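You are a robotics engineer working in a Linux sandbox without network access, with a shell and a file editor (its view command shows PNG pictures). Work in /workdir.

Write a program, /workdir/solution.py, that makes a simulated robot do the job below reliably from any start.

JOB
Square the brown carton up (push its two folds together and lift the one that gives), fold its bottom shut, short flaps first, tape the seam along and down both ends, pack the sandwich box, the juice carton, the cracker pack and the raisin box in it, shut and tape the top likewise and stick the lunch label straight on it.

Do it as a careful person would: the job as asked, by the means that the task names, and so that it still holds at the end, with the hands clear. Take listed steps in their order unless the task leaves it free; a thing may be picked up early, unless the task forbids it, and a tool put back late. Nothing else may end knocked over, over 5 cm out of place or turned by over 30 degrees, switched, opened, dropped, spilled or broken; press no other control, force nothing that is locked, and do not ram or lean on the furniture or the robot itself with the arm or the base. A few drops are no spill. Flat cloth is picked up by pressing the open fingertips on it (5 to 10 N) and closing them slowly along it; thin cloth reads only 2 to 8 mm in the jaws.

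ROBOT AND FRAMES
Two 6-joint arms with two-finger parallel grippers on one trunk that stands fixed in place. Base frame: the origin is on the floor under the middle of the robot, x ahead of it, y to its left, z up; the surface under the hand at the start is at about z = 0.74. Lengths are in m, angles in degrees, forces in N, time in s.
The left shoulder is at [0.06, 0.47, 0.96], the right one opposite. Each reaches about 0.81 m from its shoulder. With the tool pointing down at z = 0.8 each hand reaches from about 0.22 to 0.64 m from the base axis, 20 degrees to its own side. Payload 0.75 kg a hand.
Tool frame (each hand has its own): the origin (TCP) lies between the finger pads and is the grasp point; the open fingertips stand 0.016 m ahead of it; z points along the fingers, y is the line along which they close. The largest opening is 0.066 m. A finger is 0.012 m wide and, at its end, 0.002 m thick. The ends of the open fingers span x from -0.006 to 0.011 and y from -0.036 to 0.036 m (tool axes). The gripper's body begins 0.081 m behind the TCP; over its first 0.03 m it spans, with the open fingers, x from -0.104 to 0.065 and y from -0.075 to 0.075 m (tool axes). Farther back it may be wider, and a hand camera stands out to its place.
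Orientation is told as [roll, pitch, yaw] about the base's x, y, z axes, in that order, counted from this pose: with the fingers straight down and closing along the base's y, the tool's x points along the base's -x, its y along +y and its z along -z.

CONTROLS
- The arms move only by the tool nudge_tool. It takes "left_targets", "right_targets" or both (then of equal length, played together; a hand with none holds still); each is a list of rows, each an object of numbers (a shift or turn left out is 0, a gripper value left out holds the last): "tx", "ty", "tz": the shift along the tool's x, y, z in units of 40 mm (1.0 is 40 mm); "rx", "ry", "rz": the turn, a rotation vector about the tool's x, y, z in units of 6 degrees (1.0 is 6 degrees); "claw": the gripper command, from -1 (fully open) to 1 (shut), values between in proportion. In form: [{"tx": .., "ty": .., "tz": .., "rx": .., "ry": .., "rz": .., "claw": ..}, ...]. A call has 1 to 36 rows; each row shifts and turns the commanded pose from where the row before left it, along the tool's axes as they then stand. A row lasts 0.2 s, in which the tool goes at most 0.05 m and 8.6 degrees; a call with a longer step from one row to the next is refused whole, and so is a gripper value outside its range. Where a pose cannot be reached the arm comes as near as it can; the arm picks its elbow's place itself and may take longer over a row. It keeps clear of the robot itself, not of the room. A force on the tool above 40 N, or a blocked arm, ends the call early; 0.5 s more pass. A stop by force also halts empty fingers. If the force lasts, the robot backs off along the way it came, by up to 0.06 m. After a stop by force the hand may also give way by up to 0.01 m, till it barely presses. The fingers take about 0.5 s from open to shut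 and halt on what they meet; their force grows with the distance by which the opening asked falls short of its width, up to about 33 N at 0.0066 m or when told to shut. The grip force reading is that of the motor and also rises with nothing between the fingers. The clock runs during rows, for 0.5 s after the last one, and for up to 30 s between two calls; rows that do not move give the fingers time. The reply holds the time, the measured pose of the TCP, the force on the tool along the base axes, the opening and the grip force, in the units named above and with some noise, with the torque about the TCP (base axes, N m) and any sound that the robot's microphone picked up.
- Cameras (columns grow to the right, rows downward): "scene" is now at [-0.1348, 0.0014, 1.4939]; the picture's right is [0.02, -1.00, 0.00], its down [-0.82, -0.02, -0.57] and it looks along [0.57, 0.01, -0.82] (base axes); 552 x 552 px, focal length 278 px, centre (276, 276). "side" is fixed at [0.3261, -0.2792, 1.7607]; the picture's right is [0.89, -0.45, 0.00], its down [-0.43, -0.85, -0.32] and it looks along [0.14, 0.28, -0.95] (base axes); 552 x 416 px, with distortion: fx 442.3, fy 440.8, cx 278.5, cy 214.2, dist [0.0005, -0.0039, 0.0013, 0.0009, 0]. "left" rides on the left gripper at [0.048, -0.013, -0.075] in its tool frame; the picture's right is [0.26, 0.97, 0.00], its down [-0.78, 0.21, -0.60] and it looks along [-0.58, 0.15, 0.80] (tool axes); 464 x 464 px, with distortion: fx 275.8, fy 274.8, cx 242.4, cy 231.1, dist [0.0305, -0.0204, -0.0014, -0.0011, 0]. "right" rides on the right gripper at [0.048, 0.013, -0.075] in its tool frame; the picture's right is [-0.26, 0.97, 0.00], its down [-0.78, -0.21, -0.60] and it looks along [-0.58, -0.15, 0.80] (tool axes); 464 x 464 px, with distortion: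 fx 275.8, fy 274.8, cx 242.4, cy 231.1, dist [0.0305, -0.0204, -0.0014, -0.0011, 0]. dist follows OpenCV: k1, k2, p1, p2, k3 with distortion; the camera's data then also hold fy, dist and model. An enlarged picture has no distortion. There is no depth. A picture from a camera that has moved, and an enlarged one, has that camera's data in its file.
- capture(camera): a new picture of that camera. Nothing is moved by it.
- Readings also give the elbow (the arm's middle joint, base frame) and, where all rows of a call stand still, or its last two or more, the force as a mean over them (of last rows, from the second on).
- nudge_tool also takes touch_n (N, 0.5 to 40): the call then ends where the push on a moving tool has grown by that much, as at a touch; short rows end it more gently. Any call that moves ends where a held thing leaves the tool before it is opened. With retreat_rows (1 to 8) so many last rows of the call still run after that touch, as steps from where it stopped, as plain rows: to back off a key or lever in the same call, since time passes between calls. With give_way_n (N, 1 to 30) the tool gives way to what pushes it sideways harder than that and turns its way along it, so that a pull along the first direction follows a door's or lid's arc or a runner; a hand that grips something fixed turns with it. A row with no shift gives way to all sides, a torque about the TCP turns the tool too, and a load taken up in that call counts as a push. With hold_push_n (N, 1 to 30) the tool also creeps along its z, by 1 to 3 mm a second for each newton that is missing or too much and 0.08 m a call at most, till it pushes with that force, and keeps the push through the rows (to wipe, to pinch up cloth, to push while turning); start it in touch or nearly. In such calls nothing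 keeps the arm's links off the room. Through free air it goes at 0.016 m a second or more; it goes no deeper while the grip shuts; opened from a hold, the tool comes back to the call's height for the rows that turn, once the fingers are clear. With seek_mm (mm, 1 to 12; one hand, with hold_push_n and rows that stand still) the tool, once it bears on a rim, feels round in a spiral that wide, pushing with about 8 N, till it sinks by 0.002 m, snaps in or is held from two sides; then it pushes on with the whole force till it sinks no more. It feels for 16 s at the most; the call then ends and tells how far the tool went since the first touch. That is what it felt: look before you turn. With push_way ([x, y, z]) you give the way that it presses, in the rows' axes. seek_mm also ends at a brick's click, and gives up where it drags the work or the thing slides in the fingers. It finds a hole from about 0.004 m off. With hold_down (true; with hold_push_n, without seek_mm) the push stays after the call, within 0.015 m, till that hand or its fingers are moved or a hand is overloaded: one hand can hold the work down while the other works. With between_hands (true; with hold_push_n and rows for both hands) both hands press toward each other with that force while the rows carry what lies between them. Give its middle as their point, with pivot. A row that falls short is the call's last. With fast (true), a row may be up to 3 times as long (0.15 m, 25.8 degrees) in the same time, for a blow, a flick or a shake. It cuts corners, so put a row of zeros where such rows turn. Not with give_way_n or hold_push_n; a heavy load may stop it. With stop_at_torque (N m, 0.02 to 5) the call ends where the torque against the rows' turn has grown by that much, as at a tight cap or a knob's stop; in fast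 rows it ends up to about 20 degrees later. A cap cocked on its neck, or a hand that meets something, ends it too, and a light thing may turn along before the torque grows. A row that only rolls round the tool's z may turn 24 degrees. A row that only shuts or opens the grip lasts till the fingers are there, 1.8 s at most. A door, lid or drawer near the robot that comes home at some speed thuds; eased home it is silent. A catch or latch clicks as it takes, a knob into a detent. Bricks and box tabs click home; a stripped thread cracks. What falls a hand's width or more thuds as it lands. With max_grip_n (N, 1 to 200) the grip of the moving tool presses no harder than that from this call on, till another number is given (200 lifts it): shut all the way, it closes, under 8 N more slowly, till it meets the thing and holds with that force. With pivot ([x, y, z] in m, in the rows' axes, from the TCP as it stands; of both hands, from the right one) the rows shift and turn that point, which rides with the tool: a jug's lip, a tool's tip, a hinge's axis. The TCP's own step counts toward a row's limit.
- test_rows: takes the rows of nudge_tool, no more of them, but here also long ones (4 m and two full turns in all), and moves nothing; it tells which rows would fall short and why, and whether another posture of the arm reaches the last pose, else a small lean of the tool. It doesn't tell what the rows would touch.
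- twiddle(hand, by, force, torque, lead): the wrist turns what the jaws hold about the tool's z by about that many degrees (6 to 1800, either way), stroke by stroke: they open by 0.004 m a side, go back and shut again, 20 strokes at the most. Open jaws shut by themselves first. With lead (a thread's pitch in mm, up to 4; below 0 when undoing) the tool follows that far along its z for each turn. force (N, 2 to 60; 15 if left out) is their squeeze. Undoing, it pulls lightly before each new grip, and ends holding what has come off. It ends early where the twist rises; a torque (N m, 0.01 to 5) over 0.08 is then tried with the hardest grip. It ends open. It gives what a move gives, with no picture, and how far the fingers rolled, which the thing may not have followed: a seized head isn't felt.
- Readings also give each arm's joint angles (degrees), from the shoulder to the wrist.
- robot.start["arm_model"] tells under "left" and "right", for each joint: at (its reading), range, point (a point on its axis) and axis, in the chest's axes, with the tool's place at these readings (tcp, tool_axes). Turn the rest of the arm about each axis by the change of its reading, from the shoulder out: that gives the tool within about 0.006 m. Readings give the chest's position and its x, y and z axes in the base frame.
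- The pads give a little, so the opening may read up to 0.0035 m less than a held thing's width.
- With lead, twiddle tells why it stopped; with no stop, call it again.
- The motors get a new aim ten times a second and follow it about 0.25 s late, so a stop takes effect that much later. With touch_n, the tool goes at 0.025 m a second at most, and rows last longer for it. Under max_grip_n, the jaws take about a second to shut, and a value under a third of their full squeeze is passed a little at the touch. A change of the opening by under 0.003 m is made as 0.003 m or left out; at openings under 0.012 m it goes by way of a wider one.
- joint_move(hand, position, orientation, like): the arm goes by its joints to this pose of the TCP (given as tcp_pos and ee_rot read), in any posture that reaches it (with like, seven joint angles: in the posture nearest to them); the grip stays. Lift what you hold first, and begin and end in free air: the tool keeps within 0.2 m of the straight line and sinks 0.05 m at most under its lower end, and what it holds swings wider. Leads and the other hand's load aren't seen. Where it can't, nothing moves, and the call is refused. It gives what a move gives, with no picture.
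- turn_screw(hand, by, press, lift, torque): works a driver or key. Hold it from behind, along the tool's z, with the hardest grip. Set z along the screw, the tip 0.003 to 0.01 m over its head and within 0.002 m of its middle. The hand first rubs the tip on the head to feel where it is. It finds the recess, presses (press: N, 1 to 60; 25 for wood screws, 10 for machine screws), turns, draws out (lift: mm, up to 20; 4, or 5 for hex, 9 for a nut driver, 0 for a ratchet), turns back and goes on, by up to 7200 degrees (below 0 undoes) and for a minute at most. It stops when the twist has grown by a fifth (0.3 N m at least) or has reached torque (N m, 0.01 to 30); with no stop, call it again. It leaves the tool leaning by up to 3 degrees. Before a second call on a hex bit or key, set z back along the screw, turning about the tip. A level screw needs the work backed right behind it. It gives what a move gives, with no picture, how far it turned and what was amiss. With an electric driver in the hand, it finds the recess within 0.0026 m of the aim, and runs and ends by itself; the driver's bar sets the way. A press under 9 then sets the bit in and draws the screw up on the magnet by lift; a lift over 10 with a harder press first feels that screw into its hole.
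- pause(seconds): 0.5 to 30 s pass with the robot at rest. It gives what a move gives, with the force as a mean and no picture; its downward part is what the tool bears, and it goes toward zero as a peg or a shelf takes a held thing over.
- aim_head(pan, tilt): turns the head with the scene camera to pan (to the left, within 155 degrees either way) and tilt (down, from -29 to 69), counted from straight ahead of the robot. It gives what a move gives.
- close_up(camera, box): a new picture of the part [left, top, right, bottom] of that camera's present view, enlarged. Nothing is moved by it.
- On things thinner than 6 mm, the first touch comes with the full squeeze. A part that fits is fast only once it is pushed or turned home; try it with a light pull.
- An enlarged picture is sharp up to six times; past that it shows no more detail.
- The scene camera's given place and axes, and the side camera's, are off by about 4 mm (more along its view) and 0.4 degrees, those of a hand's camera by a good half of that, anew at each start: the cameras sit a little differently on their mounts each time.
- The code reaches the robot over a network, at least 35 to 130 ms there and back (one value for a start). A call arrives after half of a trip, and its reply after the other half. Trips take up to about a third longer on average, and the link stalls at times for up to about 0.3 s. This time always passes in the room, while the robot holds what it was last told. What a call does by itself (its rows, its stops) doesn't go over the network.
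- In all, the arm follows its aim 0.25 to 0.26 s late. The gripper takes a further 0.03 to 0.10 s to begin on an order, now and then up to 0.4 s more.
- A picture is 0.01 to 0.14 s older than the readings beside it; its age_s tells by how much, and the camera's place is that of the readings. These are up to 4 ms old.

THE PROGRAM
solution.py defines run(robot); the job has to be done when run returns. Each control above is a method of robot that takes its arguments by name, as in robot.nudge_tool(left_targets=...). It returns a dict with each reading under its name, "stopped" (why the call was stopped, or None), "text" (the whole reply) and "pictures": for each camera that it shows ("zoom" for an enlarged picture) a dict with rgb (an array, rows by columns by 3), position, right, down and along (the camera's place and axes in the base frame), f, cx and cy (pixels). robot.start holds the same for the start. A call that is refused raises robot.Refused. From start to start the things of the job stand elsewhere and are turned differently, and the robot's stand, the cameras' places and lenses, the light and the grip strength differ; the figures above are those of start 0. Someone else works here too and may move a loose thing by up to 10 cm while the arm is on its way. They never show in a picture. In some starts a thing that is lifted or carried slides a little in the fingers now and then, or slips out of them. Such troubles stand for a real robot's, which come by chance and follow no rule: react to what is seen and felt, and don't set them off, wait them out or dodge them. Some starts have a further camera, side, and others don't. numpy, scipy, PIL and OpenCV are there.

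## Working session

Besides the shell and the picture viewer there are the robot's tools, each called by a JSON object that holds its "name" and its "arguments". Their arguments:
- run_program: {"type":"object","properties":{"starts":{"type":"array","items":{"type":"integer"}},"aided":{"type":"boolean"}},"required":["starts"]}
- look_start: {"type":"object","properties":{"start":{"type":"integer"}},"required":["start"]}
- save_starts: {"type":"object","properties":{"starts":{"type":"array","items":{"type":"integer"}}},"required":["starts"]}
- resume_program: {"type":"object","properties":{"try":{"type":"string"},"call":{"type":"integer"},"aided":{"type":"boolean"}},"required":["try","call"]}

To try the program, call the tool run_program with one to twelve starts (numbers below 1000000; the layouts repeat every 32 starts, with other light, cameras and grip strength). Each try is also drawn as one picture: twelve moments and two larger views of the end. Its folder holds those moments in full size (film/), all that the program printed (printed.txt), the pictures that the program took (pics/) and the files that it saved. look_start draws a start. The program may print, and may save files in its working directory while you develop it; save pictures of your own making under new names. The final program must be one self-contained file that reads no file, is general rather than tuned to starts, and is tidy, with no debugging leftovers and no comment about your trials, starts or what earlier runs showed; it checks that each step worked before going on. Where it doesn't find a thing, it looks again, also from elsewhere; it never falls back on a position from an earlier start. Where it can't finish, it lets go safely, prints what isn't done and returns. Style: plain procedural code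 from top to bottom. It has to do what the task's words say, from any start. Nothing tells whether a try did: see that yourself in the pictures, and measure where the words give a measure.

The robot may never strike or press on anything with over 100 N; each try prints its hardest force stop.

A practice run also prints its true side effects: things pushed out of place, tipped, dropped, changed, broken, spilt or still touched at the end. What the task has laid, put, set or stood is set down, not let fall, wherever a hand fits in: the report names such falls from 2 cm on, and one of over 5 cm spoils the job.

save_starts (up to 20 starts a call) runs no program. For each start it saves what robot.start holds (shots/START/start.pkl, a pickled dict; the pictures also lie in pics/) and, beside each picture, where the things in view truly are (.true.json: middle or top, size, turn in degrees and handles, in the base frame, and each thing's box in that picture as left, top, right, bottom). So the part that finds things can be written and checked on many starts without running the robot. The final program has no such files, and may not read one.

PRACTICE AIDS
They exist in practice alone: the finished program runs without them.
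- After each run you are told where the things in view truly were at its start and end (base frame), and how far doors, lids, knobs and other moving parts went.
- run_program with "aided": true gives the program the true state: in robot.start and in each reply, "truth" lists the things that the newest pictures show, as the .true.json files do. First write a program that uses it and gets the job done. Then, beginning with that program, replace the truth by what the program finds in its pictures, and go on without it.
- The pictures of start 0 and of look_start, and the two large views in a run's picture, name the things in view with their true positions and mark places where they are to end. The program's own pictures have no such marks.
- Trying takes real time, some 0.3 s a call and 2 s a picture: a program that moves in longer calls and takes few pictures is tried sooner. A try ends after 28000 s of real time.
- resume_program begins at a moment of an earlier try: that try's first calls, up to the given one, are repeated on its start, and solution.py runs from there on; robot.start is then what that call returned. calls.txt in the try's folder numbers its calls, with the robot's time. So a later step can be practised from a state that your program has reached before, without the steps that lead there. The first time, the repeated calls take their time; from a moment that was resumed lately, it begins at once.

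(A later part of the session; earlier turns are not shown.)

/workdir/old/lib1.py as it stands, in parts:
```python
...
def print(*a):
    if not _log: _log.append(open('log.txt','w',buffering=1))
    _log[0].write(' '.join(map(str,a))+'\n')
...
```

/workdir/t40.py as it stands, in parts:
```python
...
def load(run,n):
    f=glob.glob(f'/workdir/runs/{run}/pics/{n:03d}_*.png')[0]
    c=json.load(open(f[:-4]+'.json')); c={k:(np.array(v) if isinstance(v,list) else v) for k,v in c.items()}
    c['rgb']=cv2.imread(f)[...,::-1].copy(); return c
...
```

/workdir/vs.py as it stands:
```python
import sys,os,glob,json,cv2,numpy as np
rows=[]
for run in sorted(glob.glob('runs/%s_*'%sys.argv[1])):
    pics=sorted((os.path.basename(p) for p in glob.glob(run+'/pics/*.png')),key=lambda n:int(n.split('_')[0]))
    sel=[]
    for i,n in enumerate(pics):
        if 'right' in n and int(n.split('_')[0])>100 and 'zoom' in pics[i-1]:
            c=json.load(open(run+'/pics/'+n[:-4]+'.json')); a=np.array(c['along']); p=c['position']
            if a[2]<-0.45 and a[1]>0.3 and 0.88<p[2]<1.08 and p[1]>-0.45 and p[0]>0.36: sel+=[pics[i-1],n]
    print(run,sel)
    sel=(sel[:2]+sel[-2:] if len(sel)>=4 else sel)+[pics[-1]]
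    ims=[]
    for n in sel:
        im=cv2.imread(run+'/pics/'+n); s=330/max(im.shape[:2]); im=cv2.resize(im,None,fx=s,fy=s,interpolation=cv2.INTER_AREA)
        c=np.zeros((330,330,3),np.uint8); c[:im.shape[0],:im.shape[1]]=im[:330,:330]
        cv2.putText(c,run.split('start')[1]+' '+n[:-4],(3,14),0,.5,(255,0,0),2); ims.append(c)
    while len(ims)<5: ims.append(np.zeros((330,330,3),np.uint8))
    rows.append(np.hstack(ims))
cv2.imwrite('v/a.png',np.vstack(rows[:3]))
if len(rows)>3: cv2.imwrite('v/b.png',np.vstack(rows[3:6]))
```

View /workdir/v/c.png

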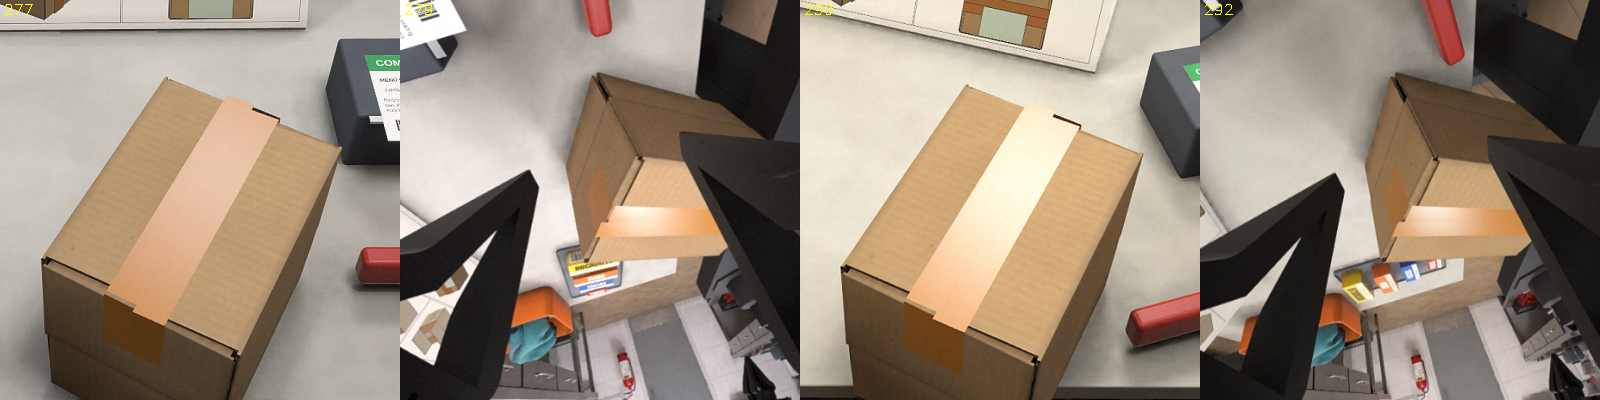

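View /workdir/v/d.png

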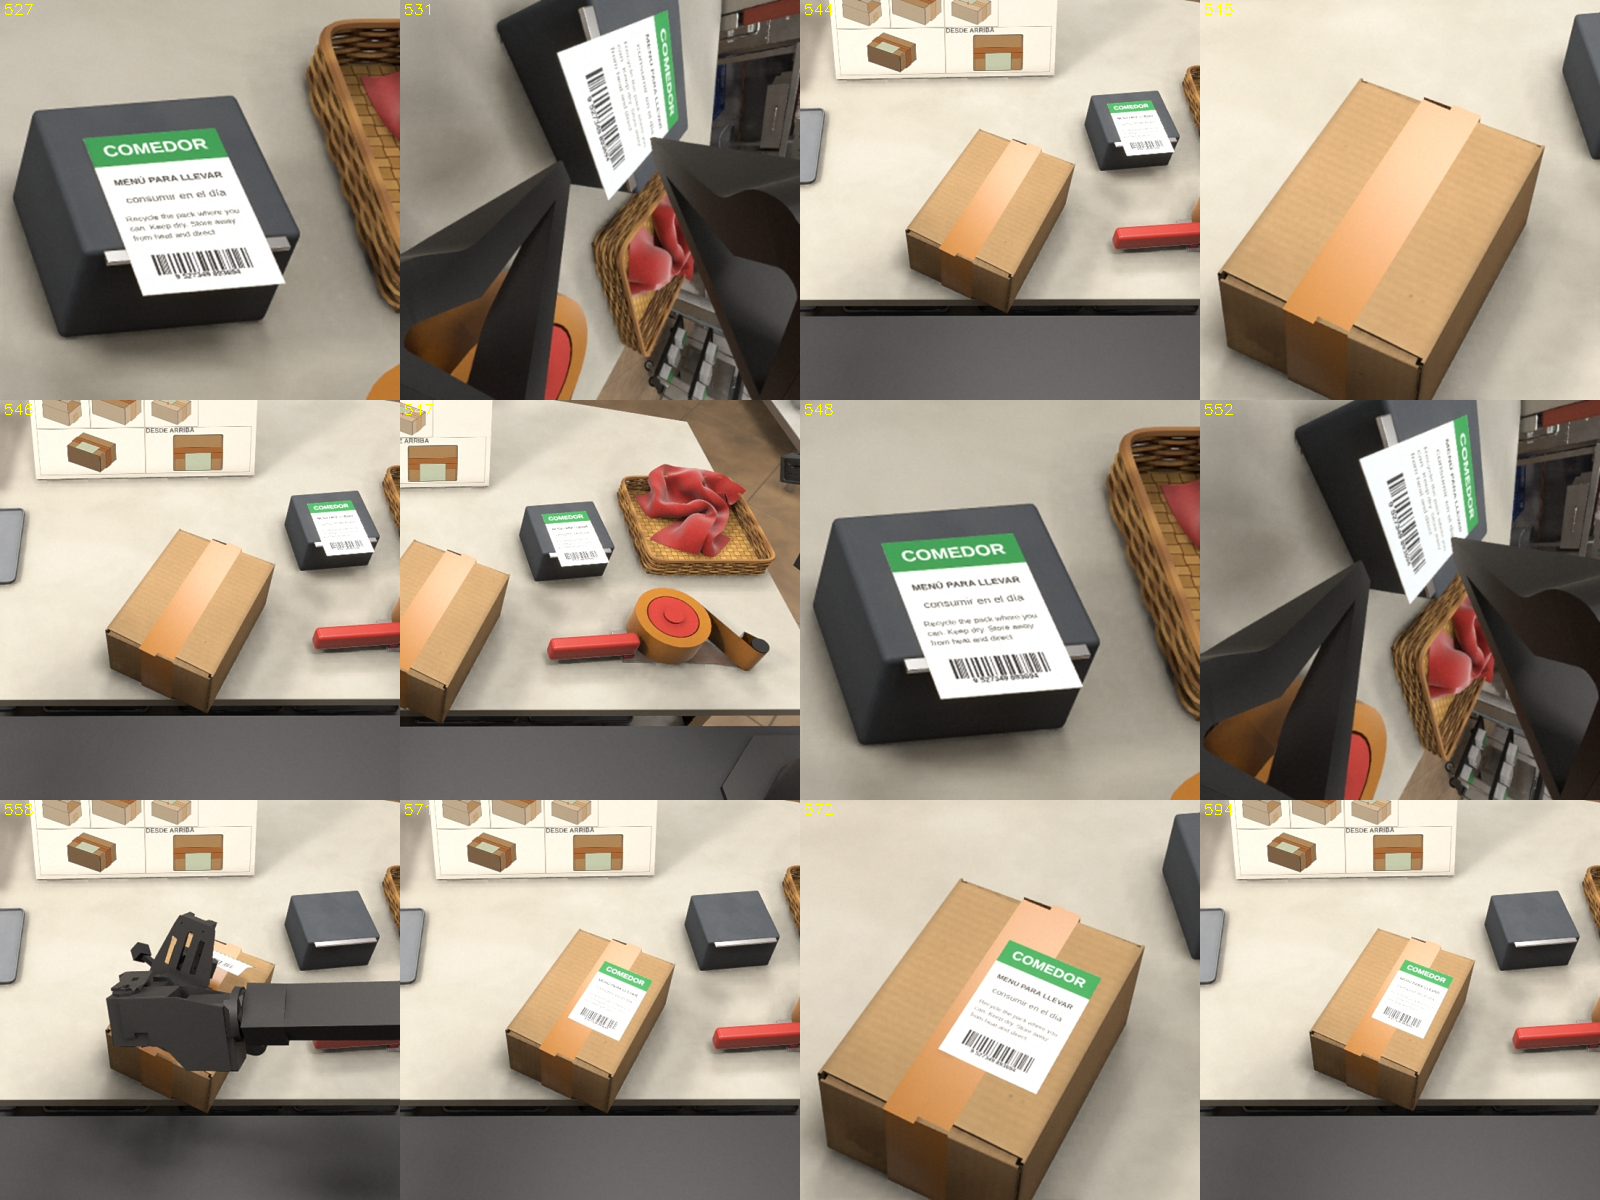

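{"name": "run_program", "arguments": {"starts": [43037,43070,43103,43107,43143,43178]}}

```text
start 43037: the program ran to its end; ended at 988 s after 532 calls; force stops 0; side effects: none; picture: runs/144_start43037/film.png
truly, at the start (base frame, m): brown carton middle [0.455, 0.03, 0.742], turned -93.0 degrees; sandwich box middle [0.411, 0.453, 0.764], turned 21.0 degrees; brown carton inside top [0.411, 0.032, 0.819], turned -93.0 degrees; juice carton middle [0.439, 0.381, 0.763], turned 21.0 degrees; cracker pack middle [0.466, 0.313, 0.758], turned 21.0 degrees; raisin box middle [0.491, 0.248, 0.755], turned 21.0 degrees; lunch label middle [0.508, -0.331, 0.815], turned -84.0 degrees; brown carton back bottom flap middle [0.359, -0.115, 0.751], turned to 0.1 degrees (shut 90.0, open 0.0); brown carton back wall middle [0.448, -0.12, 0.751], turned to 178.0 degrees (shut 90.0, open 0.0); brown carton front bottom flap middle [0.366, 0.034, 0.742], turned to 0.0 degrees (shut 90.0, open 0.0); brown carton left bottom flap middle [0.372, 0.064, 0.749], turned to 0.0 degrees (shut 90.0, open 0.0); brown carton left wall middle [0.457, 0.06, 0.749], turned to 2.0 degrees (shut 90.0, open 0.0); lunch tray middle [0.45, 0.353, 0.745], turned 21.0 degrees; brown carton back top flap middle [0.536, -0.124, 0.751], turned to 0.0 degrees (shut 90.0, open 0.0); brown carton front top flap middle [0.544, 0.026, 0.742], turned to 0.0 degrees (shut 90.0, open 0.0); brown carton left top flap middle [0.541, 0.056, 0.749], turned to 0.0 degrees (shut 90.0, open 0.0)
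truly, at the end (base frame, m): brown carton middle [0.382, 0.016, 0.792], turned -29.0 degrees; sandwich box middle [0.294, -0.013, 0.767], turned 60.0 degrees; brown carton inside top [0.345, -0.051, 0.748], turned -29.0 degrees; juice carton middle [0.405, -0.074, 0.766], turned 59.0 degrees; cracker pack middle [0.354, -0.039, 0.757], turned 59.0 degrees; raisin box middle [0.363, -0.024, 0.782], turned 60.0 degrees; lunch label middle [0.339, -0.069, 0.845], turned -119.0 degrees; red tape gun middle [0.343, -0.352, 0.769], turned -90.0 degrees; lunch tray middle [0.45, 0.353, 0.745], turned 21.0 degrees; brown carton back wall middle [0.311, -0.12, 0.792], turned to 91.6 degrees (shut 90.0, open 0.0); brown carton back top flap middle [0.329, -0.087, 0.843], turned to 90.2 degrees (shut 90.0, open 0.0)
truly, parts that move: brown carton back bottom flap turns from 90 (shut) to 0 (open) degrees: 0.1 at the start, 0.1 to 90.4 on the way, 90 at the end; brown carton back wall turns from 90 (shut) to 0 (open) degrees: 178 at the start, 45 to 178 on the way, 91.6 at the end; brown carton front bottom flap turns from 90 (shut) to 0 (open) degrees: 0 at the start, -1.3 to 90.3 on the way, 90 at the end; brown carton left bottom flap turns from 90 (shut) to 0 (open) degrees: 0 at the start, 0 to 134.9 on the way, 89.7 at the end; brown carton left wall turns from 90 (shut) to 0 (open) degrees: 2 at the start, 2 to 135 on the way, 88.4 at the end; brown carton back top flap turns from 90 (shut) to 0 (open) degrees: 0 at the start, -1.6 to 90.3 on the way, 90.2 at the end; brown carton front top flap turns from 90 (shut) to 0 (open) degrees: 0 at the start, 0 to 90.3 on the way, 90.2 at the end; brown carton left top flap turns from 90 (shut) to 0 (open) degrees: 0 at the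 start, 0 to 123.7 on the way, 89.9 at the end
The carton is packed, taped and labelled.

start 43070: the program ran to its end; ended at 1058 s after 518 calls; force stops 0; side effects: none; picture: runs/144_start43070/film.png
truly, at the start (base frame, m): brown carton middle [0.392, 0.09, 0.742], turned -79.0 degrees; sandwich box middle [0.564, 0.311, 0.764], turned -92.0 degrees; brown carton inside top [0.349, 0.081, 0.818], turned -79.0 degrees; juice carton middle [0.486, 0.313, 0.763], turned -92.0 degrees; cracker pack middle [0.413, 0.315, 0.758], turned -92.0 degrees; raisin box middle [0.343, 0.317, 0.755], turned -92.0 degrees; lunch label middle [0.53, -0.299, 0.815], turned -129.0 degrees; lunch tray middle [0.456, 0.314, 0.745], turned -92.0 degrees; brown carton back bottom flap middle [0.334, -0.074, 0.751], turned to 0.0 degrees (shut 90.0, open 0.0); brown carton left wall middle [0.386, 0.12, 0.748], turned to 2.0 degrees (shut 90.0, open 0.0); brown carton front bottom flap middle [0.305, 0.073, 0.742], turned to 0.0 degrees (shut 90.0, open 0.0); brown carton left bottom flap middle [0.303, 0.103, 0.748], turned to 0.0 degrees (shut 90.0, open 0.0); brown carton left top flap middle [0.47, 0.136, 0.748], turned to 0.0 degrees (shut 90.0, open 0.0); brown carton back wall middle [0.421, -0.057, 0.751], turned to 178.0 degrees (shut 90.0, open 0.0); brown carton front top flap middle [0.479, 0.107, 0.742], turned to 0.0 degrees (shut 90.0, open 0.0); brown carton back top flap middle [0.509, -0.04, 0.751], turned to 0.0 degrees (shut 90.0, open 0.0)
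truly, at the end (base frame, m): brown carton middle [0.421, 0.031, 0.792], turned -29.0 degrees; sandwich box middle [0.331, -0.005, 0.767], turned 60.0 degrees; juice carton middle [0.44, -0.061, 0.766], turned -119.0 degrees; cracker pack middle [0.391, -0.03, 0.757], turned -119.0 degrees; raisin box middle [0.401, -0.01, 0.782], turned -119.0 degrees; lunch label middle [0.376, -0.059, 0.845], turned -119.0 degrees; red tape gun middle [0.349, -0.325, 0.769], turned -87.0 degrees; lunch tray middle [0.456, 0.314, 0.745], turned -92.0 degrees; brown carton back wall middle [0.352, -0.106, 0.792], turned to 92.6 degrees (shut 90.0, open 0.0); brown carton back top flap middle [0.37, -0.073, 0.843], turned to 90.2 degrees (shut 90.0, open 0.0)
truly, parts that move: brown carton back bottom flap turns from 90 (shut) to 0 (open) degrees: 0 at the start, 0 to 90.4 on the way, 90 at the end; brown carton left wall turns from 90 (shut) to 0 (open) degrees: 2 at the start, 2 to 135 on the way, 87.4 at the end; brown carton front bottom flap turns from 90 (shut) to 0 (open) degrees: 0 at the start, -2.1 to 90.3 on the way, 90 at the end; brown carton left bottom flap turns from 90 (shut) to 0 (open) degrees: 0 at the start, 0 to 132.6 on the way, 89.7 at the end; brown carton left top flap turns from 90 (shut) to 0 (open) degrees: 0 at the start, 0 to 122.9 on the way, 89.9 at the end; brown carton back wall turns from 90 (shut) to 0 (open) degrees: 178 at the start, 45 to 178 on the way, 92.6 at the end; brown carton front top flap turns from 90 (shut) to 0 (open) degrees: 0 at the start, 0 to 90.3 on the way, 90.2 at the end; brown carton back top flap turns from 90 (shut) to 0 (open) degrees: 0 at the start, -1.8 to 90.3 on the way, 90.2 at the end
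The carton is packed, taped and labelled.

start 43103: the program ran to its end; ended at 1084 s after 559 calls; force stops 0; side effects: none; picture: runs/144_start43103/film.png
truly, at the start (base frame, m): sandwich box middle [0.348, 0.533, 0.764], turned 20.0 degrees; brown carton inside top [0.27, 0.101, 0.818], turned -75.0 degrees; juice carton middle [0.374, 0.459, 0.763], turned 20.0 degrees; cracker pack middle [0.399, 0.391, 0.758], turned 20.0 degrees; raisin box middle [0.423, 0.325, 0.755], turned 20.0 degrees; lunch label middle [0.425, -0.216, 0.815], turned -105.0 degrees; brown carton back bottom flap middle [0.265, -0.056, 0.751], turned to 0.0 degrees (shut 90.0, open 0.0); brown carton back wall middle [0.351, -0.033, 0.751], turned to 178.0 degrees (shut 90.0, open 0.0); brown carton front bottom flap middle [0.227, 0.09, 0.742], turned to 0.0 degrees (shut 90.0, open 0.0); brown carton left bottom flap middle [0.223, 0.12, 0.748], turned to 0.0 degrees (shut 90.0, open 0.0); brown carton left wall middle [0.306, 0.141, 0.748], turned to 2.0 degrees (shut 90.0, open 0.0); lunch tray middle [0.385, 0.431, 0.745], turned 20.0 degrees; brown carton back top flap middle [0.437, -0.011, 0.751], turned to 0.0 degrees (shut 90.0, open 0.0); brown carton front top flap middle [0.399, 0.134, 0.742], turned to 0.0 degrees (shut 90.0, open 0.0); brown carton left top flap middle [0.388, 0.162, 0.748], turned to 0.0 degrees (shut 90.0, open 0.0); label feeder middle [0.45, -0.223, 0.777], turned -105.0 degrees
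truly, at the end (base frame, m): brown carton middle [0.371, 0.05, 0.792], turned -28.0 degrees; sandwich box middle [0.277, 0.014, 0.767], turned 61.0 degrees; juice carton middle [0.391, -0.038, 0.766], turned -117.0 degrees; cracker pack middle [0.341, -0.005, 0.757], turned 61.0 degrees; raisin box middle [0.352, 0.012, 0.782], turned 60.0 degrees; lunch label middle [0.329, -0.034, 0.845], turned -119.0 degrees; red tape gun middle [0.284, -0.325, 0.769], turned -93.0 degrees; lunch tray middle [0.385, 0.431, 0.745], turned 20.0 degrees; cane basket middle [0.495, -0.478, 0.76], turned -90.0 degrees; label feeder middle [0.451, -0.222, 0.777], turned -105.0 degrees; brown carton back wall middle [0.303, -0.088, 0.792], turned to 92.6 degrees (shut 90.0, open 0.0); red napkin middle [0.523, -0.495, 0.765], its own corners [[0.47, -0.403, 0.746], [0.47, -0.548, 0.747], [0.55, -0.587, 0.789], [0.584, -0.407, 0.746]], 35% lying open; brown carton back top flap middle [0.322, -0.055, 0.843], turned to 90.2 degrees (shut 90.0, open 0.0)
truly, parts that move: brown carton back bottom flap turns from 90 (shut) to 0 (open) degrees: 0 at the start, 0 to 90.4 on the way, 90 at the end; brown carton back wall turns from 90 (shut) to 0 (open) degrees: 178 at the start, 45 to 178 on the way, 92.6 at the end; brown carton front bottom flap turns from 90 (shut) to 0 (open) degrees: 0 at the start, -1.4 to 90.3 on the way, 90 at the end; brown carton left bottom flap turns from 90 (shut) to 0 (open) degrees: 0 at the start, 0 to 130.1 on the way, 89.7 at the end; brown carton left wall turns from 90 (shut) to 0 (open) degrees: 2 at the start, 2 to 135 on the way, 87.4 at the end; brown carton back top flap turns from 90 (shut) to 0 (open) degrees: 0 at the start, -1.4 to 90.3 on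 the way, 90.2 at the end; brown carton front top flap turns from 90 (shut) to 0 (open) degrees: 0 at the start, -0.6 to 90.3 on the way, 90.2 at the end; brown carton left top flap turns from 90 (shut) to 0 (open) degrees: 0 at the start, 0 to 121.6 on the way, 89.9 at the end
Starting the step anew, since the juice carton has been moved.
The carton is packed, taped and labelled.

start 43107: the program ran to its end; ended at 1038 s after 526 calls; force stops 0; side effects: none; picture: runs/144_start43107/film.png
truly, at the start (base frame, m): brown carton middle [0.389, 0.138, 0.742], turned -83.0 degrees; sandwich box middle [0.406, 0.537, 0.764], turned -27.0 degrees; brown carton inside top [0.345, 0.132, 0.818], turned -83.0 degrees; juice carton middle [0.371, 0.467, 0.763], turned -27.0 degrees; cracker pack middle [0.338, 0.402, 0.758], turned -27.0 degrees; raisin box middle [0.307, 0.339, 0.755], turned -27.0 degrees; lunch label middle [0.444, -0.21, 0.815], turned -109.0 degrees; brown carton back bottom flap middle [0.319, -0.022, 0.751], turned to 0.0 degrees (shut 90.0, open 0.0); brown carton front bottom flap middle [0.301, 0.127, 0.742], turned to 0.0 degrees (shut 90.0, open 0.0); brown carton left bottom flap middle [0.301, 0.158, 0.748], turned to 0.0 degrees (shut 90.0, open 0.0); brown carton back wall middle [0.407, -0.011, 0.751], turned to 178.0 degrees (shut 90.0, open 0.0); brown carton left wall middle [0.386, 0.168, 0.748], turned to 2.0 degrees (shut 90.0, open 0.0); brown carton back top flap middle [0.495, -0.001, 0.751], turned to 0.0 degrees (shut 90.0, open 0.0); brown carton front top flap middle [0.477, 0.148, 0.742], turned to 0.0 degrees (shut 90.0, open 0.0); brown carton left top flap middle [0.47, 0.178, 0.748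], turned to 0.0 degrees (shut 90.0, open 0.0); lunch tray middle [0.357, 0.44, 0.745], turned -27.0 degrees
truly, at the end (base frame, m): brown carton middle [0.367, 0.03, 0.792], turned -30.0 degrees; sandwich box middle [0.276, -0.001, 0.767], turned 61.0 degrees; brown carton inside top [0.328, -0.037, 0.748], turned -30.0 degrees; juice carton middle [0.381, -0.066, 0.766], turned -120.0 degrees; cracker pack middle [0.334, -0.03, 0.757], turned -121.0 degrees; raisin box middle [0.347, -0.006, 0.782], turned 60.0 degrees; lunch label middle [0.322, -0.054, 0.845], turned -121.0 degrees; red tape gun middle [0.283, -0.285, 0.769], turned -94.0 degrees; lunch tray middle [0.357, 0.44, 0.745], turned -27.0 degrees; brown carton back wall middle [0.295, -0.106, 0.792], turned to 92.5 degrees (shut 90.0, open 0.0); cane basket middle [0.495, -0.478, 0.76], turned -90.0 degrees; brown carton back top flap middle [0.314, -0.073, 0.843], turned to 90.1 degrees (shut 90.0, open 0.0); red napkin middle [0.523, -0.495, 0.765], its own corners [[0.47, -0.403, 0.746], [0.47, -0.548, 0.747], [0.55, -0.587, 0.789], [0.584, -0.407, 0.746]], 35% lying open; label feeder middle [0.469, -0.218, 0.777], turned -109.0 degrees
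truly, parts that move: brown carton back bottom flap turns from 90 (shut) to 0 (open) degrees: 0 at the start, 0 to 90.4 on the way, 90 at the end; brown carton front bottom flap turns from 90 (shut) to 0 (open) degrees: 0 at the start, -2.7 to 90.3 on the way, 90 at the end; brown carton left bottom flap turns from 90 (shut) to 0 (open) degrees: 0 at the start, 0 to 131.8 on the way, 89.7 at the end; brown carton back wall turns from 90 (shut) to 0 (open) degrees: 178 at the start, 45 to 178 on the way, 92.5 at the end; brown carton left wall turns from 90 (shut) to 0 (open) degrees: 2 at the start, 2 to 135 on the way, 87.5 at the end; brown carton back top flap turns from 90 (shut) to 0 (open) degrees: 0 at the start, -1.4 to 90.3 on the way, 90.1 at the end; brown carton front top flap turns from 90 (shut) to 0 (open) degrees: 0 at the start, -0.7 to 90.3 on the way, 90.2 at the end; brown carton left top flap turns from 90 (shut) to 0 (open) degrees: 0 at the start, 0 to 123 on the way, 89.9 at the end
The carton is packed, taped and labelled.

start 43143: the program ran to its end; ended at 994 s after 523 calls; force stops 0; side effects: none; picture: runs/144_start43143/film.png
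truly, at the start (base frame, m): brown carton middle [0.394, -0.022, 0.742], turned -67.0 degrees; sandwich box middle [0.474, 0.171, 0.764], turned -177.0 degrees; brown carton inside top [0.353, -0.039, 0.818], turned -67.0 degrees; juice carton middle [0.47, 0.248, 0.763], turned -177.0 degrees; cracker pack middle [0.466, 0.321, 0.758], turned -177.0 degrees; raisin box middle [0.463, 0.391, 0.755], turned -177.0 degrees; lunch label middle [0.47, -0.383, 0.815], turned -74.0 degrees; lunch tray middle [0.469, 0.278, 0.745], turned -177.0 degrees; brown carton left top flap middle [0.461, 0.039, 0.748], turned to 0.0 degrees (shut 90.0, open 0.0); brown carton left wall middle [0.382, 0.006, 0.748], turned to 2.0 degrees (shut 90.0, open 0.0); brown carton left bottom flap middle [0.304, -0.027, 0.748], turned to 0.0 degrees (shut 90.0, open 0.0); brown carton front bottom flap middle [0.312, -0.057, 0.742], turned to 0.0 degrees (shut 90.0, open 0.0); brown carton front top flap middle [0.476, 0.013, 0.742], turned to 0.0 degrees (shut 90.0, open 0.0); brown carton back bottom flap middle [0.371, -0.195, 0.751], turned to 0.0 degrees (shut 90.0, open 0.0); brown carton back wall middle [0.453, -0.16, 0.751], turned to 178.0 degrees (shut 90.0, open 0.0); brown carton back top flap middle [0.534, -0.125, 0.751], turned to 0.0 degrees (shut 90.0, open 0.0)
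truly, at the end (base frame, m): brown carton middle [0.407, 0.021, 0.792], turned -31.0 degrees; sandwich box middle [0.315, -0.011, 0.767], turned -119.0 degrees; brown carton inside top [0.368, -0.044, 0.748], turned -31.0 degrees; juice carton middle [0.425, -0.073, 0.766], turned -121.0 degrees; cracker pack middle [0.375, -0.038, 0.757], turned -121.0 degrees; raisin box middle [0.385, -0.021, 0.782], turned -121.0 degrees; lunch label middle [0.367, -0.066, 0.845], turned -121.0 degrees; red tape gun middle [0.289, -0.443, 0.769], turned -91.0 degrees; label feeder middle [0.495, -0.376, 0.777], turned -74.0 degrees; brown carton back wall middle [0.333, -0.113, 0.792], turned to 92.4 degrees (shut 90.0, open 0.0); brown carton back top flap middle [0.353, -0.081, 0.843], turned to 90.2 degrees (shut 90.0, open 0.0); lunch tray middle [0.469, 0.278, 0.745], turned -177.0 degrees
truly, parts that move: brown carton left top flap turns from 90 (shut) to 0 (open) degrees: 0 at the start, 0 to 124.3 on the way, 89.9 at the end; brown carton left wall turns from 90 (shut) to 0 (open) degrees: 2 at the start, 2 to 135 on the way, 87.6 at the end; brown carton left bottom flap turns from 90 (shut) to 0 (open) degrees: 0 at the start, 0 to 133 on the way, 89.7 at the end; brown carton front bottom flap turns from 90 (shut) to 0 (open) degrees: 0 at the start, -1.5 to 90.3 on the way, 90 at the end; brown carton front top flap turns from 90 (shut) to 0 (open) degrees: 0 at the start, -0.5 to 90.4 on the way, 90.2 at the end; brown carton back bottom flap turns from 90 (shut) to 0 (open) degrees: 0 at the start, 0 to 90.3 on the way, 90 at the end; brown carton back wall turns from 90 (shut) to 0 (open) degrees: 178 at the start, 45 to 178 on the way, 92.4 at the end; brown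 carton back top flap turns from 90 (shut) to 0 (open) degrees: 0 at the start, -1.4 to 90.3 on the way, 90.2 at the end
The carton is packed, taped and labelled.

start 43178: the program ran to its end; ended at 1093 s after 561 calls; force stops 0; side effects: none; picture: runs/144_start43178/film.png
truly, at the start (base frame, m): brown carton middle [0.498, -0.055, 0.742], turned -73.0 degrees; sandwich box middle [0.569, 0.379, 0.764], turned 2.0 degrees; brown carton inside top [0.456, -0.068, 0.818], turned -73.0 degrees; juice carton middle [0.572, 0.301, 0.763], turned 2.0 degrees; cracker pack middle [0.574, 0.228, 0.758], turned 2.0 degrees; raisin box middle [0.576, 0.158, 0.755], turned 2.0 degrees; lunch label middle [0.612, -0.365, 0.815], turned -85.0 degrees; brown carton left bottom flap middle [0.408, -0.052, 0.748], turned to 0.0 degrees (shut 90.0, open 0.0); brown carton front bottom flap middle [0.413, -0.082, 0.742], turned to 0.0 degrees (shut 90.0, open 0.0); brown carton back bottom flap middle [0.458, -0.225, 0.751], turned to 0.0 degrees (shut 90.0, open 0.0); brown carton left wall middle [0.489, -0.027, 0.748], turned to 2.0 degrees (shut 90.0, open 0.0); brown carton back wall middle [0.542, -0.199, 0.751], turned to 178.0 degrees (shut 90.0, open 0.0); brown carton left top flap middle [0.571, -0.002, 0.748], turned to 0.0 degrees (shut 90.0, open 0.0); lunch tray middle [0.573, 0.271, 0.745], turned 2.0 degrees; brown carton front top flap middle [0.583, -0.029, 0.742], turned to 0.0 degrees (shut 90.0, open 0.0); brown carton back top flap middle [0.627, -0.172, 0.751], turned to 0.0 degrees (shut 90.0, open 0.0)
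truly, at the end (base frame, m): brown carton middle [0.445, 0.011, 0.792], turned -33.0 degrees; sandwich box middle [0.355, -0.024, 0.767], turned 59.0 degrees; brown carton inside top [0.403, -0.054, 0.748], turned -33.0 degrees; juice carton middle [0.455, -0.09, 0.766], turned 56.0 degrees; cracker pack middle [0.411, -0.052, 0.757], turned 57.0 degrees; raisin box middle [0.42, -0.033, 0.782], turned 56.0 degrees; lunch label middle [0.393, -0.077, 0.845], turned -122.0 degrees; red tape gun middle [0.428, -0.452, 0.769], turned -88.0 degrees; brown carton back wall middle [0.367, -0.121, 0.792], turned to 92.5 degrees (shut 90.0, open 0.0); brown carton back top flap middle [0.388, -0.089, 0.843], turned to 90.2 degrees (shut 90.0, open 0.0)
truly, parts that move: brown carton left bottom flap turns from 90 (shut) to 0 (open) degrees: 0 at the start, 0 to 134.7 on the way, 89.7 at the end; brown carton front bottom flap turns from 90 (shut) to 0 (open) degrees: 0 at the start, -1.4 to 90.3 on the way, 90 at the end; brown carton back bottom flap turns from 90 (shut) to 0 (open) degrees: 0 at the start, -0.6 to 90.3 on the way, 90 at the end; brown carton left wall turns from 90 (shut) to 0 (open) degrees: 2 at the start, 2 to 135 on the way, 87.5 at the end; brown carton back wall turns from 90 (shut) to 0 (open) degrees: 178 at the start, 45 to 178 on the way, 92.5 at the end; brown carton left top flap turns from 90 (shut) to 0 (open) degrees: 0 at the start, 0 to 123.8 on the way, 89.9 at the end; brown carton front top flap turns from 90 (shut) to 0 (open) degrees: 0 at the start, 0 to 90.3 on the way, 90.2 at the end; brown carton back top flap turns from 90 (shut) to 0 (open) degrees: 0 at the start, -1.3 to 90.3 on the way, 90.2 at the end
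The carton is packed, taped and labelled.
```

```bash
cd /workdir && sed -i 's/p\[0\]>0.36/p[0]>0.36 and a[2]>-0.9 and p[1]>-0.3/' vs.py && python3 vs.py 144; cmp solution.py old/final_5.py && cmp solution.py runs/144_start43178/solution.py && echo "final file = tested file"; grep -n -E "^import|^from" solution.py; grep -n -i -E "truth|open\(|pickle|imwrite|\.save|debug|trial|start [0-9]|np\.load" solution.py | head; grep -c "print(" solution.py; grep -n "print(" solution.py; for r in runs/144_*; do echo "== $r: $(tr '\n' '|' < $r/printed.txt)"; done
```

```text
runs/144_start43037 ['529_zoom.png', '531_right.png']
runs/144_start43070 ['514_zoom.png', '516_right.png']
runs/144_start43103 ['304_zoom.png', '306_right.png', '556_zoom.png', '558_right.png']
runs/144_start43107 ['288_zoom.png', '290_right.png', '523_zoom.png', '525_right.png']
runs/144_start43143 ['514_zoom.png', '516_right.png']
runs/144_start43178 ['555_zoom.png', '557_right.png']
final file = tested file
2:from contextlib import suppress
3:from itertools import product
5:import cv2
6:import numpy as np
7:from scipy.ndimage import map_coordinates
8:from scipy.spatial.transform import Rotation
11
412:def footprint(x, half):
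1047:    S["left edge"] = footprint(tray, (0.15, 0.085))[:, 1].max() + 0.04
1105:    back = max(0.58, S["edge"] + 0.34, footprint(S["carton"], FLAT)[:, 0].max() + 0.01)
1322:    ground = footprint(x, (END, FLANK))
1343:        ground = footprint(x, FLAT)
1394:    room = 2 * crowding(footprint(flat, FLAT), 0.03)
1480:            ground = footprint(moved_along(flat, slide - SHORT / 2), (END, TIP))
2203:        pose, ground = lying(x, TABLE + sides[2] / 2), footprint(x, sides[:2] / 2)
2368:            print(f"Starting the step anew, since {trouble}.")
2409:            print(f"Stopped, since {trouble}. Not done:", "; ".join(name for name, *_ in JOB[k:]))
2411:    print("The carton is packed, taped and labelled" + "".join("; but " + doubt for doubt in S["doubts"]) + ".")
== runs/144_start43037: The carton is packed, taped and labelled.|
== runs/144_start43070: The carton is packed, taped and labelled.|
== runs/144_start43103: Starting the step anew, since the juice carton has been moved.|The carton is packed, taped and labelled.|
== runs/144_start43107: The carton is packed, taped and labelled.|
== runs/144_start43143: The carton is packed, taped and labelled.|
== runs/144_start43178: The carton is packed, taped and labelled.|
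```

View /workdir/v/a.png

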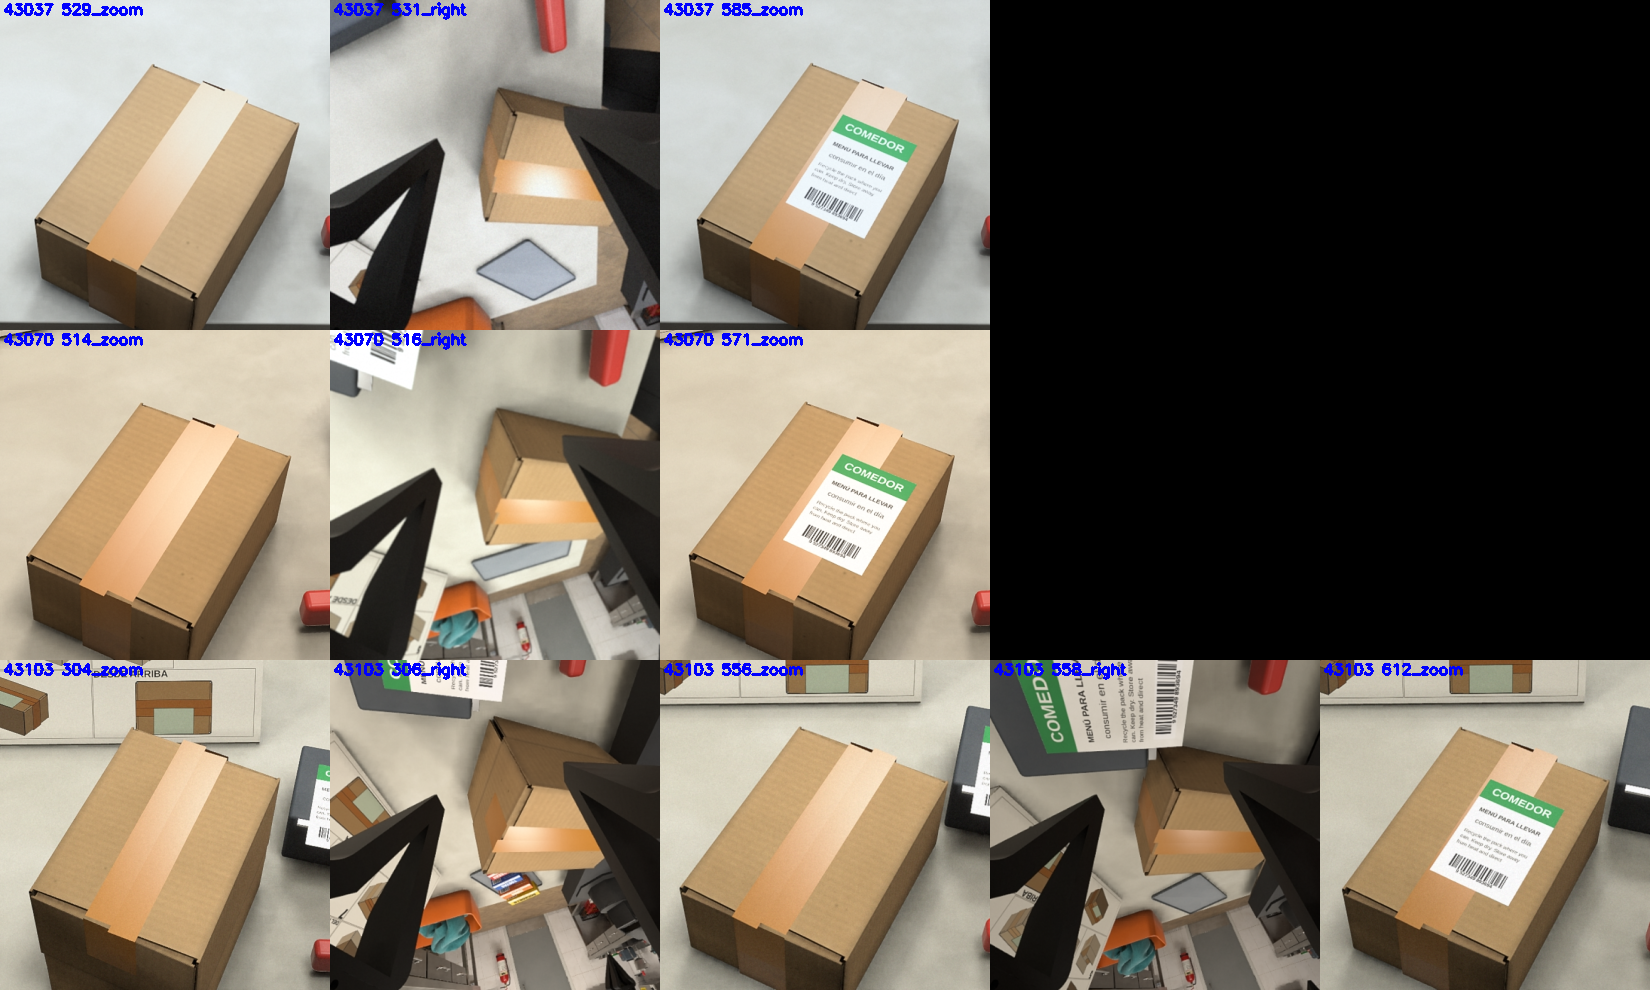

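View /workdir/v/b.png

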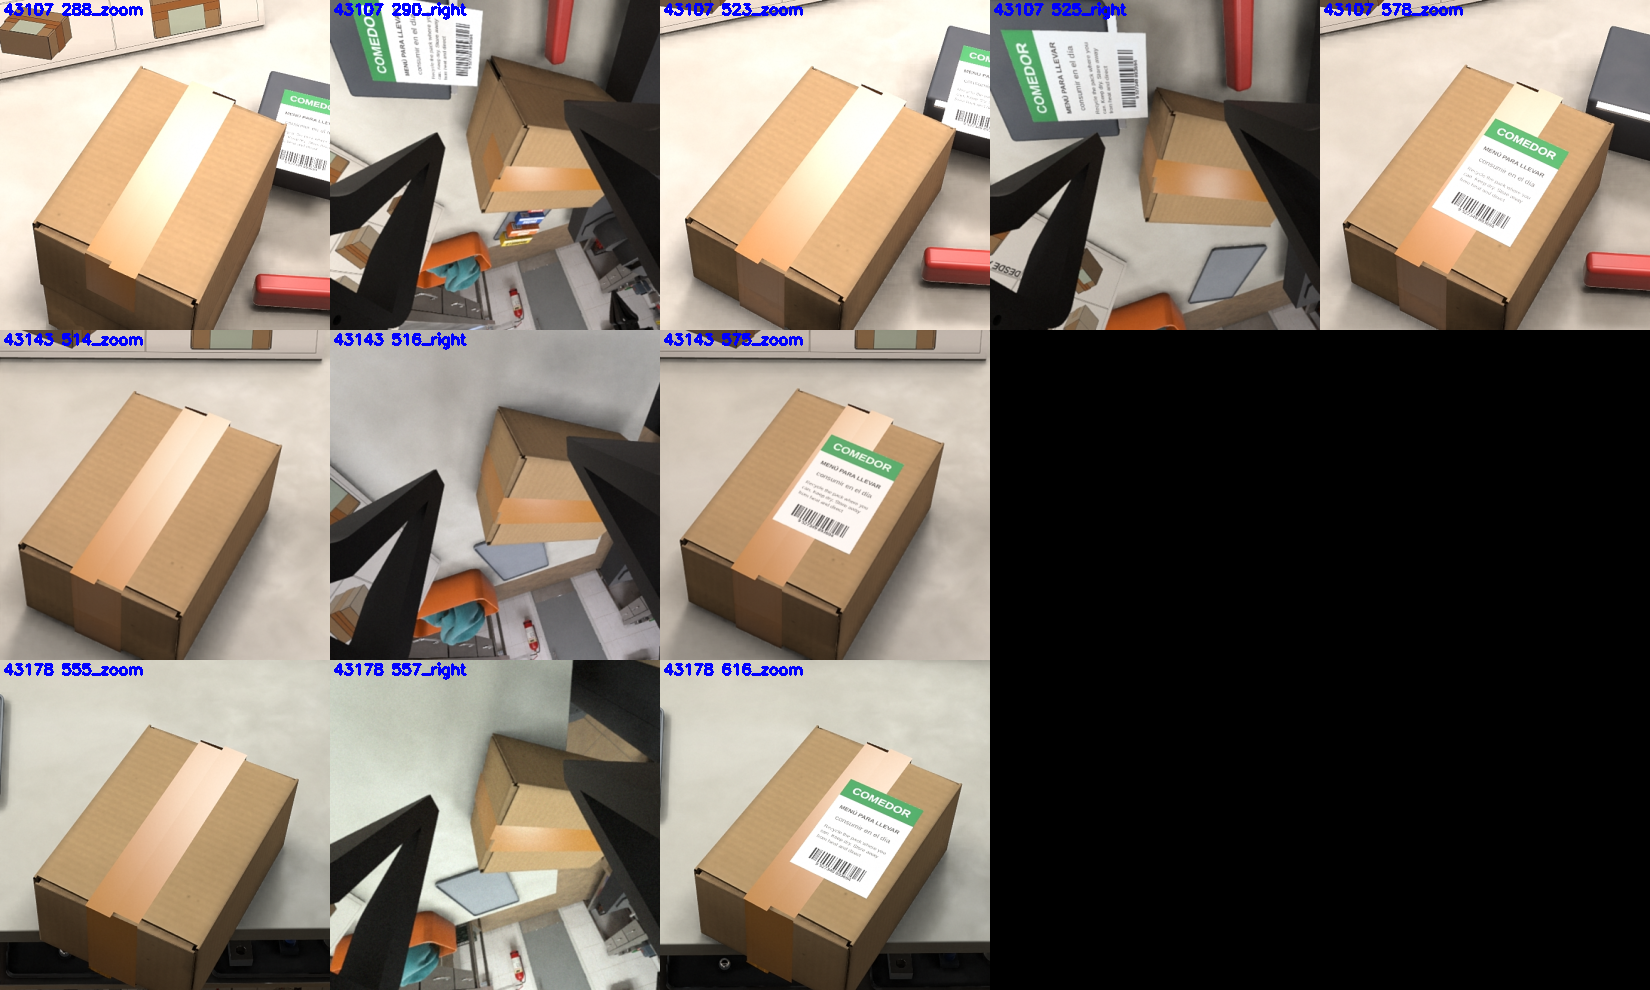

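```bash
cd /workdir && sed -i 's/ and a\[2\]>-0.9 and p\[1\]>-0.3//; s/p\[0\]>0.36/p[0]>0.45/' vs.py && python3 - <<'E'
import glob,os,json,cv2,numpy as np
rows=[]
for s in (43037,43070,43143,43178):
    run='runs/144_start%d'%s
    pics=sorted((os.path.basename(p) for p in glob.glob(run+'/pics/*.png')),key=lambda n:int(n.split('_')[0]))
    c=[(pics[i-1],n) for i,n in enumerate(pics) if 'right' in n and 265<int(n.split('_')[0])<345 and 'zoom' in pics[i-1] and int(n.split('_')[0])-int(pics[i-1].split('_')[0])<=3 and json.load(open(run+'/pics/'+n[:-4]+'.json'))['position'][0]>0.45 and json.load(open(run+'/pics/'+n[:-4]+'.json'))['position'][2]>0.98]
    print(s,c)
    ims=[]
    for n in c[-1]:
        im=cv2.resize(cv2.imread(run+'/pics/'+n),(400,400),interpolation=cv2.INTER_AREA); cv2.putText(im,'%d %s'%(s,n),(3,14),0,.5,(255,0,0),2); ims.append(im)
    rows.append(np.hstack(ims))
cv2.imwrite('v/c.png',np.vstack([np.hstack(rows[:2]),np.hstack(rows[2:])]))
E
```

```text
43037 []Traceback (most recent call last):
  File "<stdin>", line 9, in <module>
IndexError: list index out of range
```

View /workdir/v/c.png

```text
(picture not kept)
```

```bash
cd /workdir && python3 - <<'E'
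import glob,os,json,cv2,numpy as np
rows=[]
for s in (43037,43070,43143,43178):
    run='runs/144_start%d'%s
    pics=sorted((os.path.basename(p) for p in glob.glob(run+'/pics/*.png')),key=lambda n:int(n.split('_')[0]))
    k=lambda n:int(n.split('_')[0])
    c=[(pics[i-1],n) for i,n in enumerate(pics) if 'right' in n and 255<k(n)<350 and 'zoom' in pics[i-1] and 'zoom' in pics[i-2] and k(pics[i-1])-k(pics[i-2])==1 and k(n)-k(pics[i-1])<=3]
    print(s,c)
    ims=[]
    for n in c[-1]:
        im=cv2.resize(cv2.imread(run+'/pics/'+n),(400,400),interpolation=cv2.INTER_AREA); cv2.putText(im,'%d %s'%(s,n),(3,14),0,.5,(255,0,0),2); ims.append(im)
    rows.append(np.hstack(ims))
cv2.imwrite('v/e.png',np.vstack([np.hstack(rows[:2]),np.hstack(rows[2:])]))
E
```

```text
43037 [('292_zoom.png', '294_right.png')]
43070 [('276_zoom.png', '278_right.png')]
43143 [('276_zoom.png', '278_right.png')]
43178 [('253_zoom.png', '256_right.png'), ('314_zoom.png', '316_right.png')]
```

View /workdir/v/e.png

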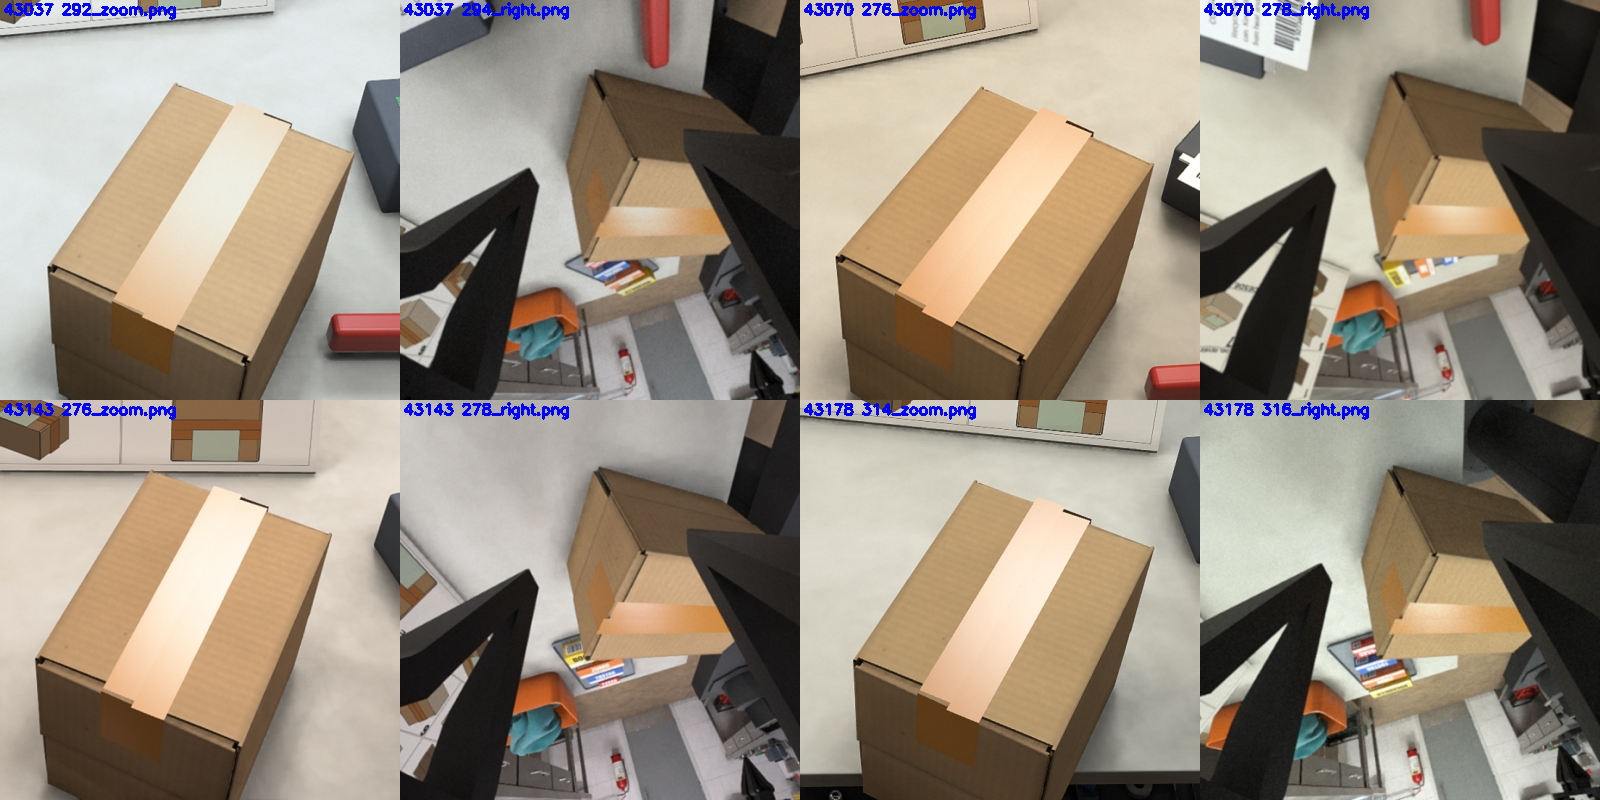

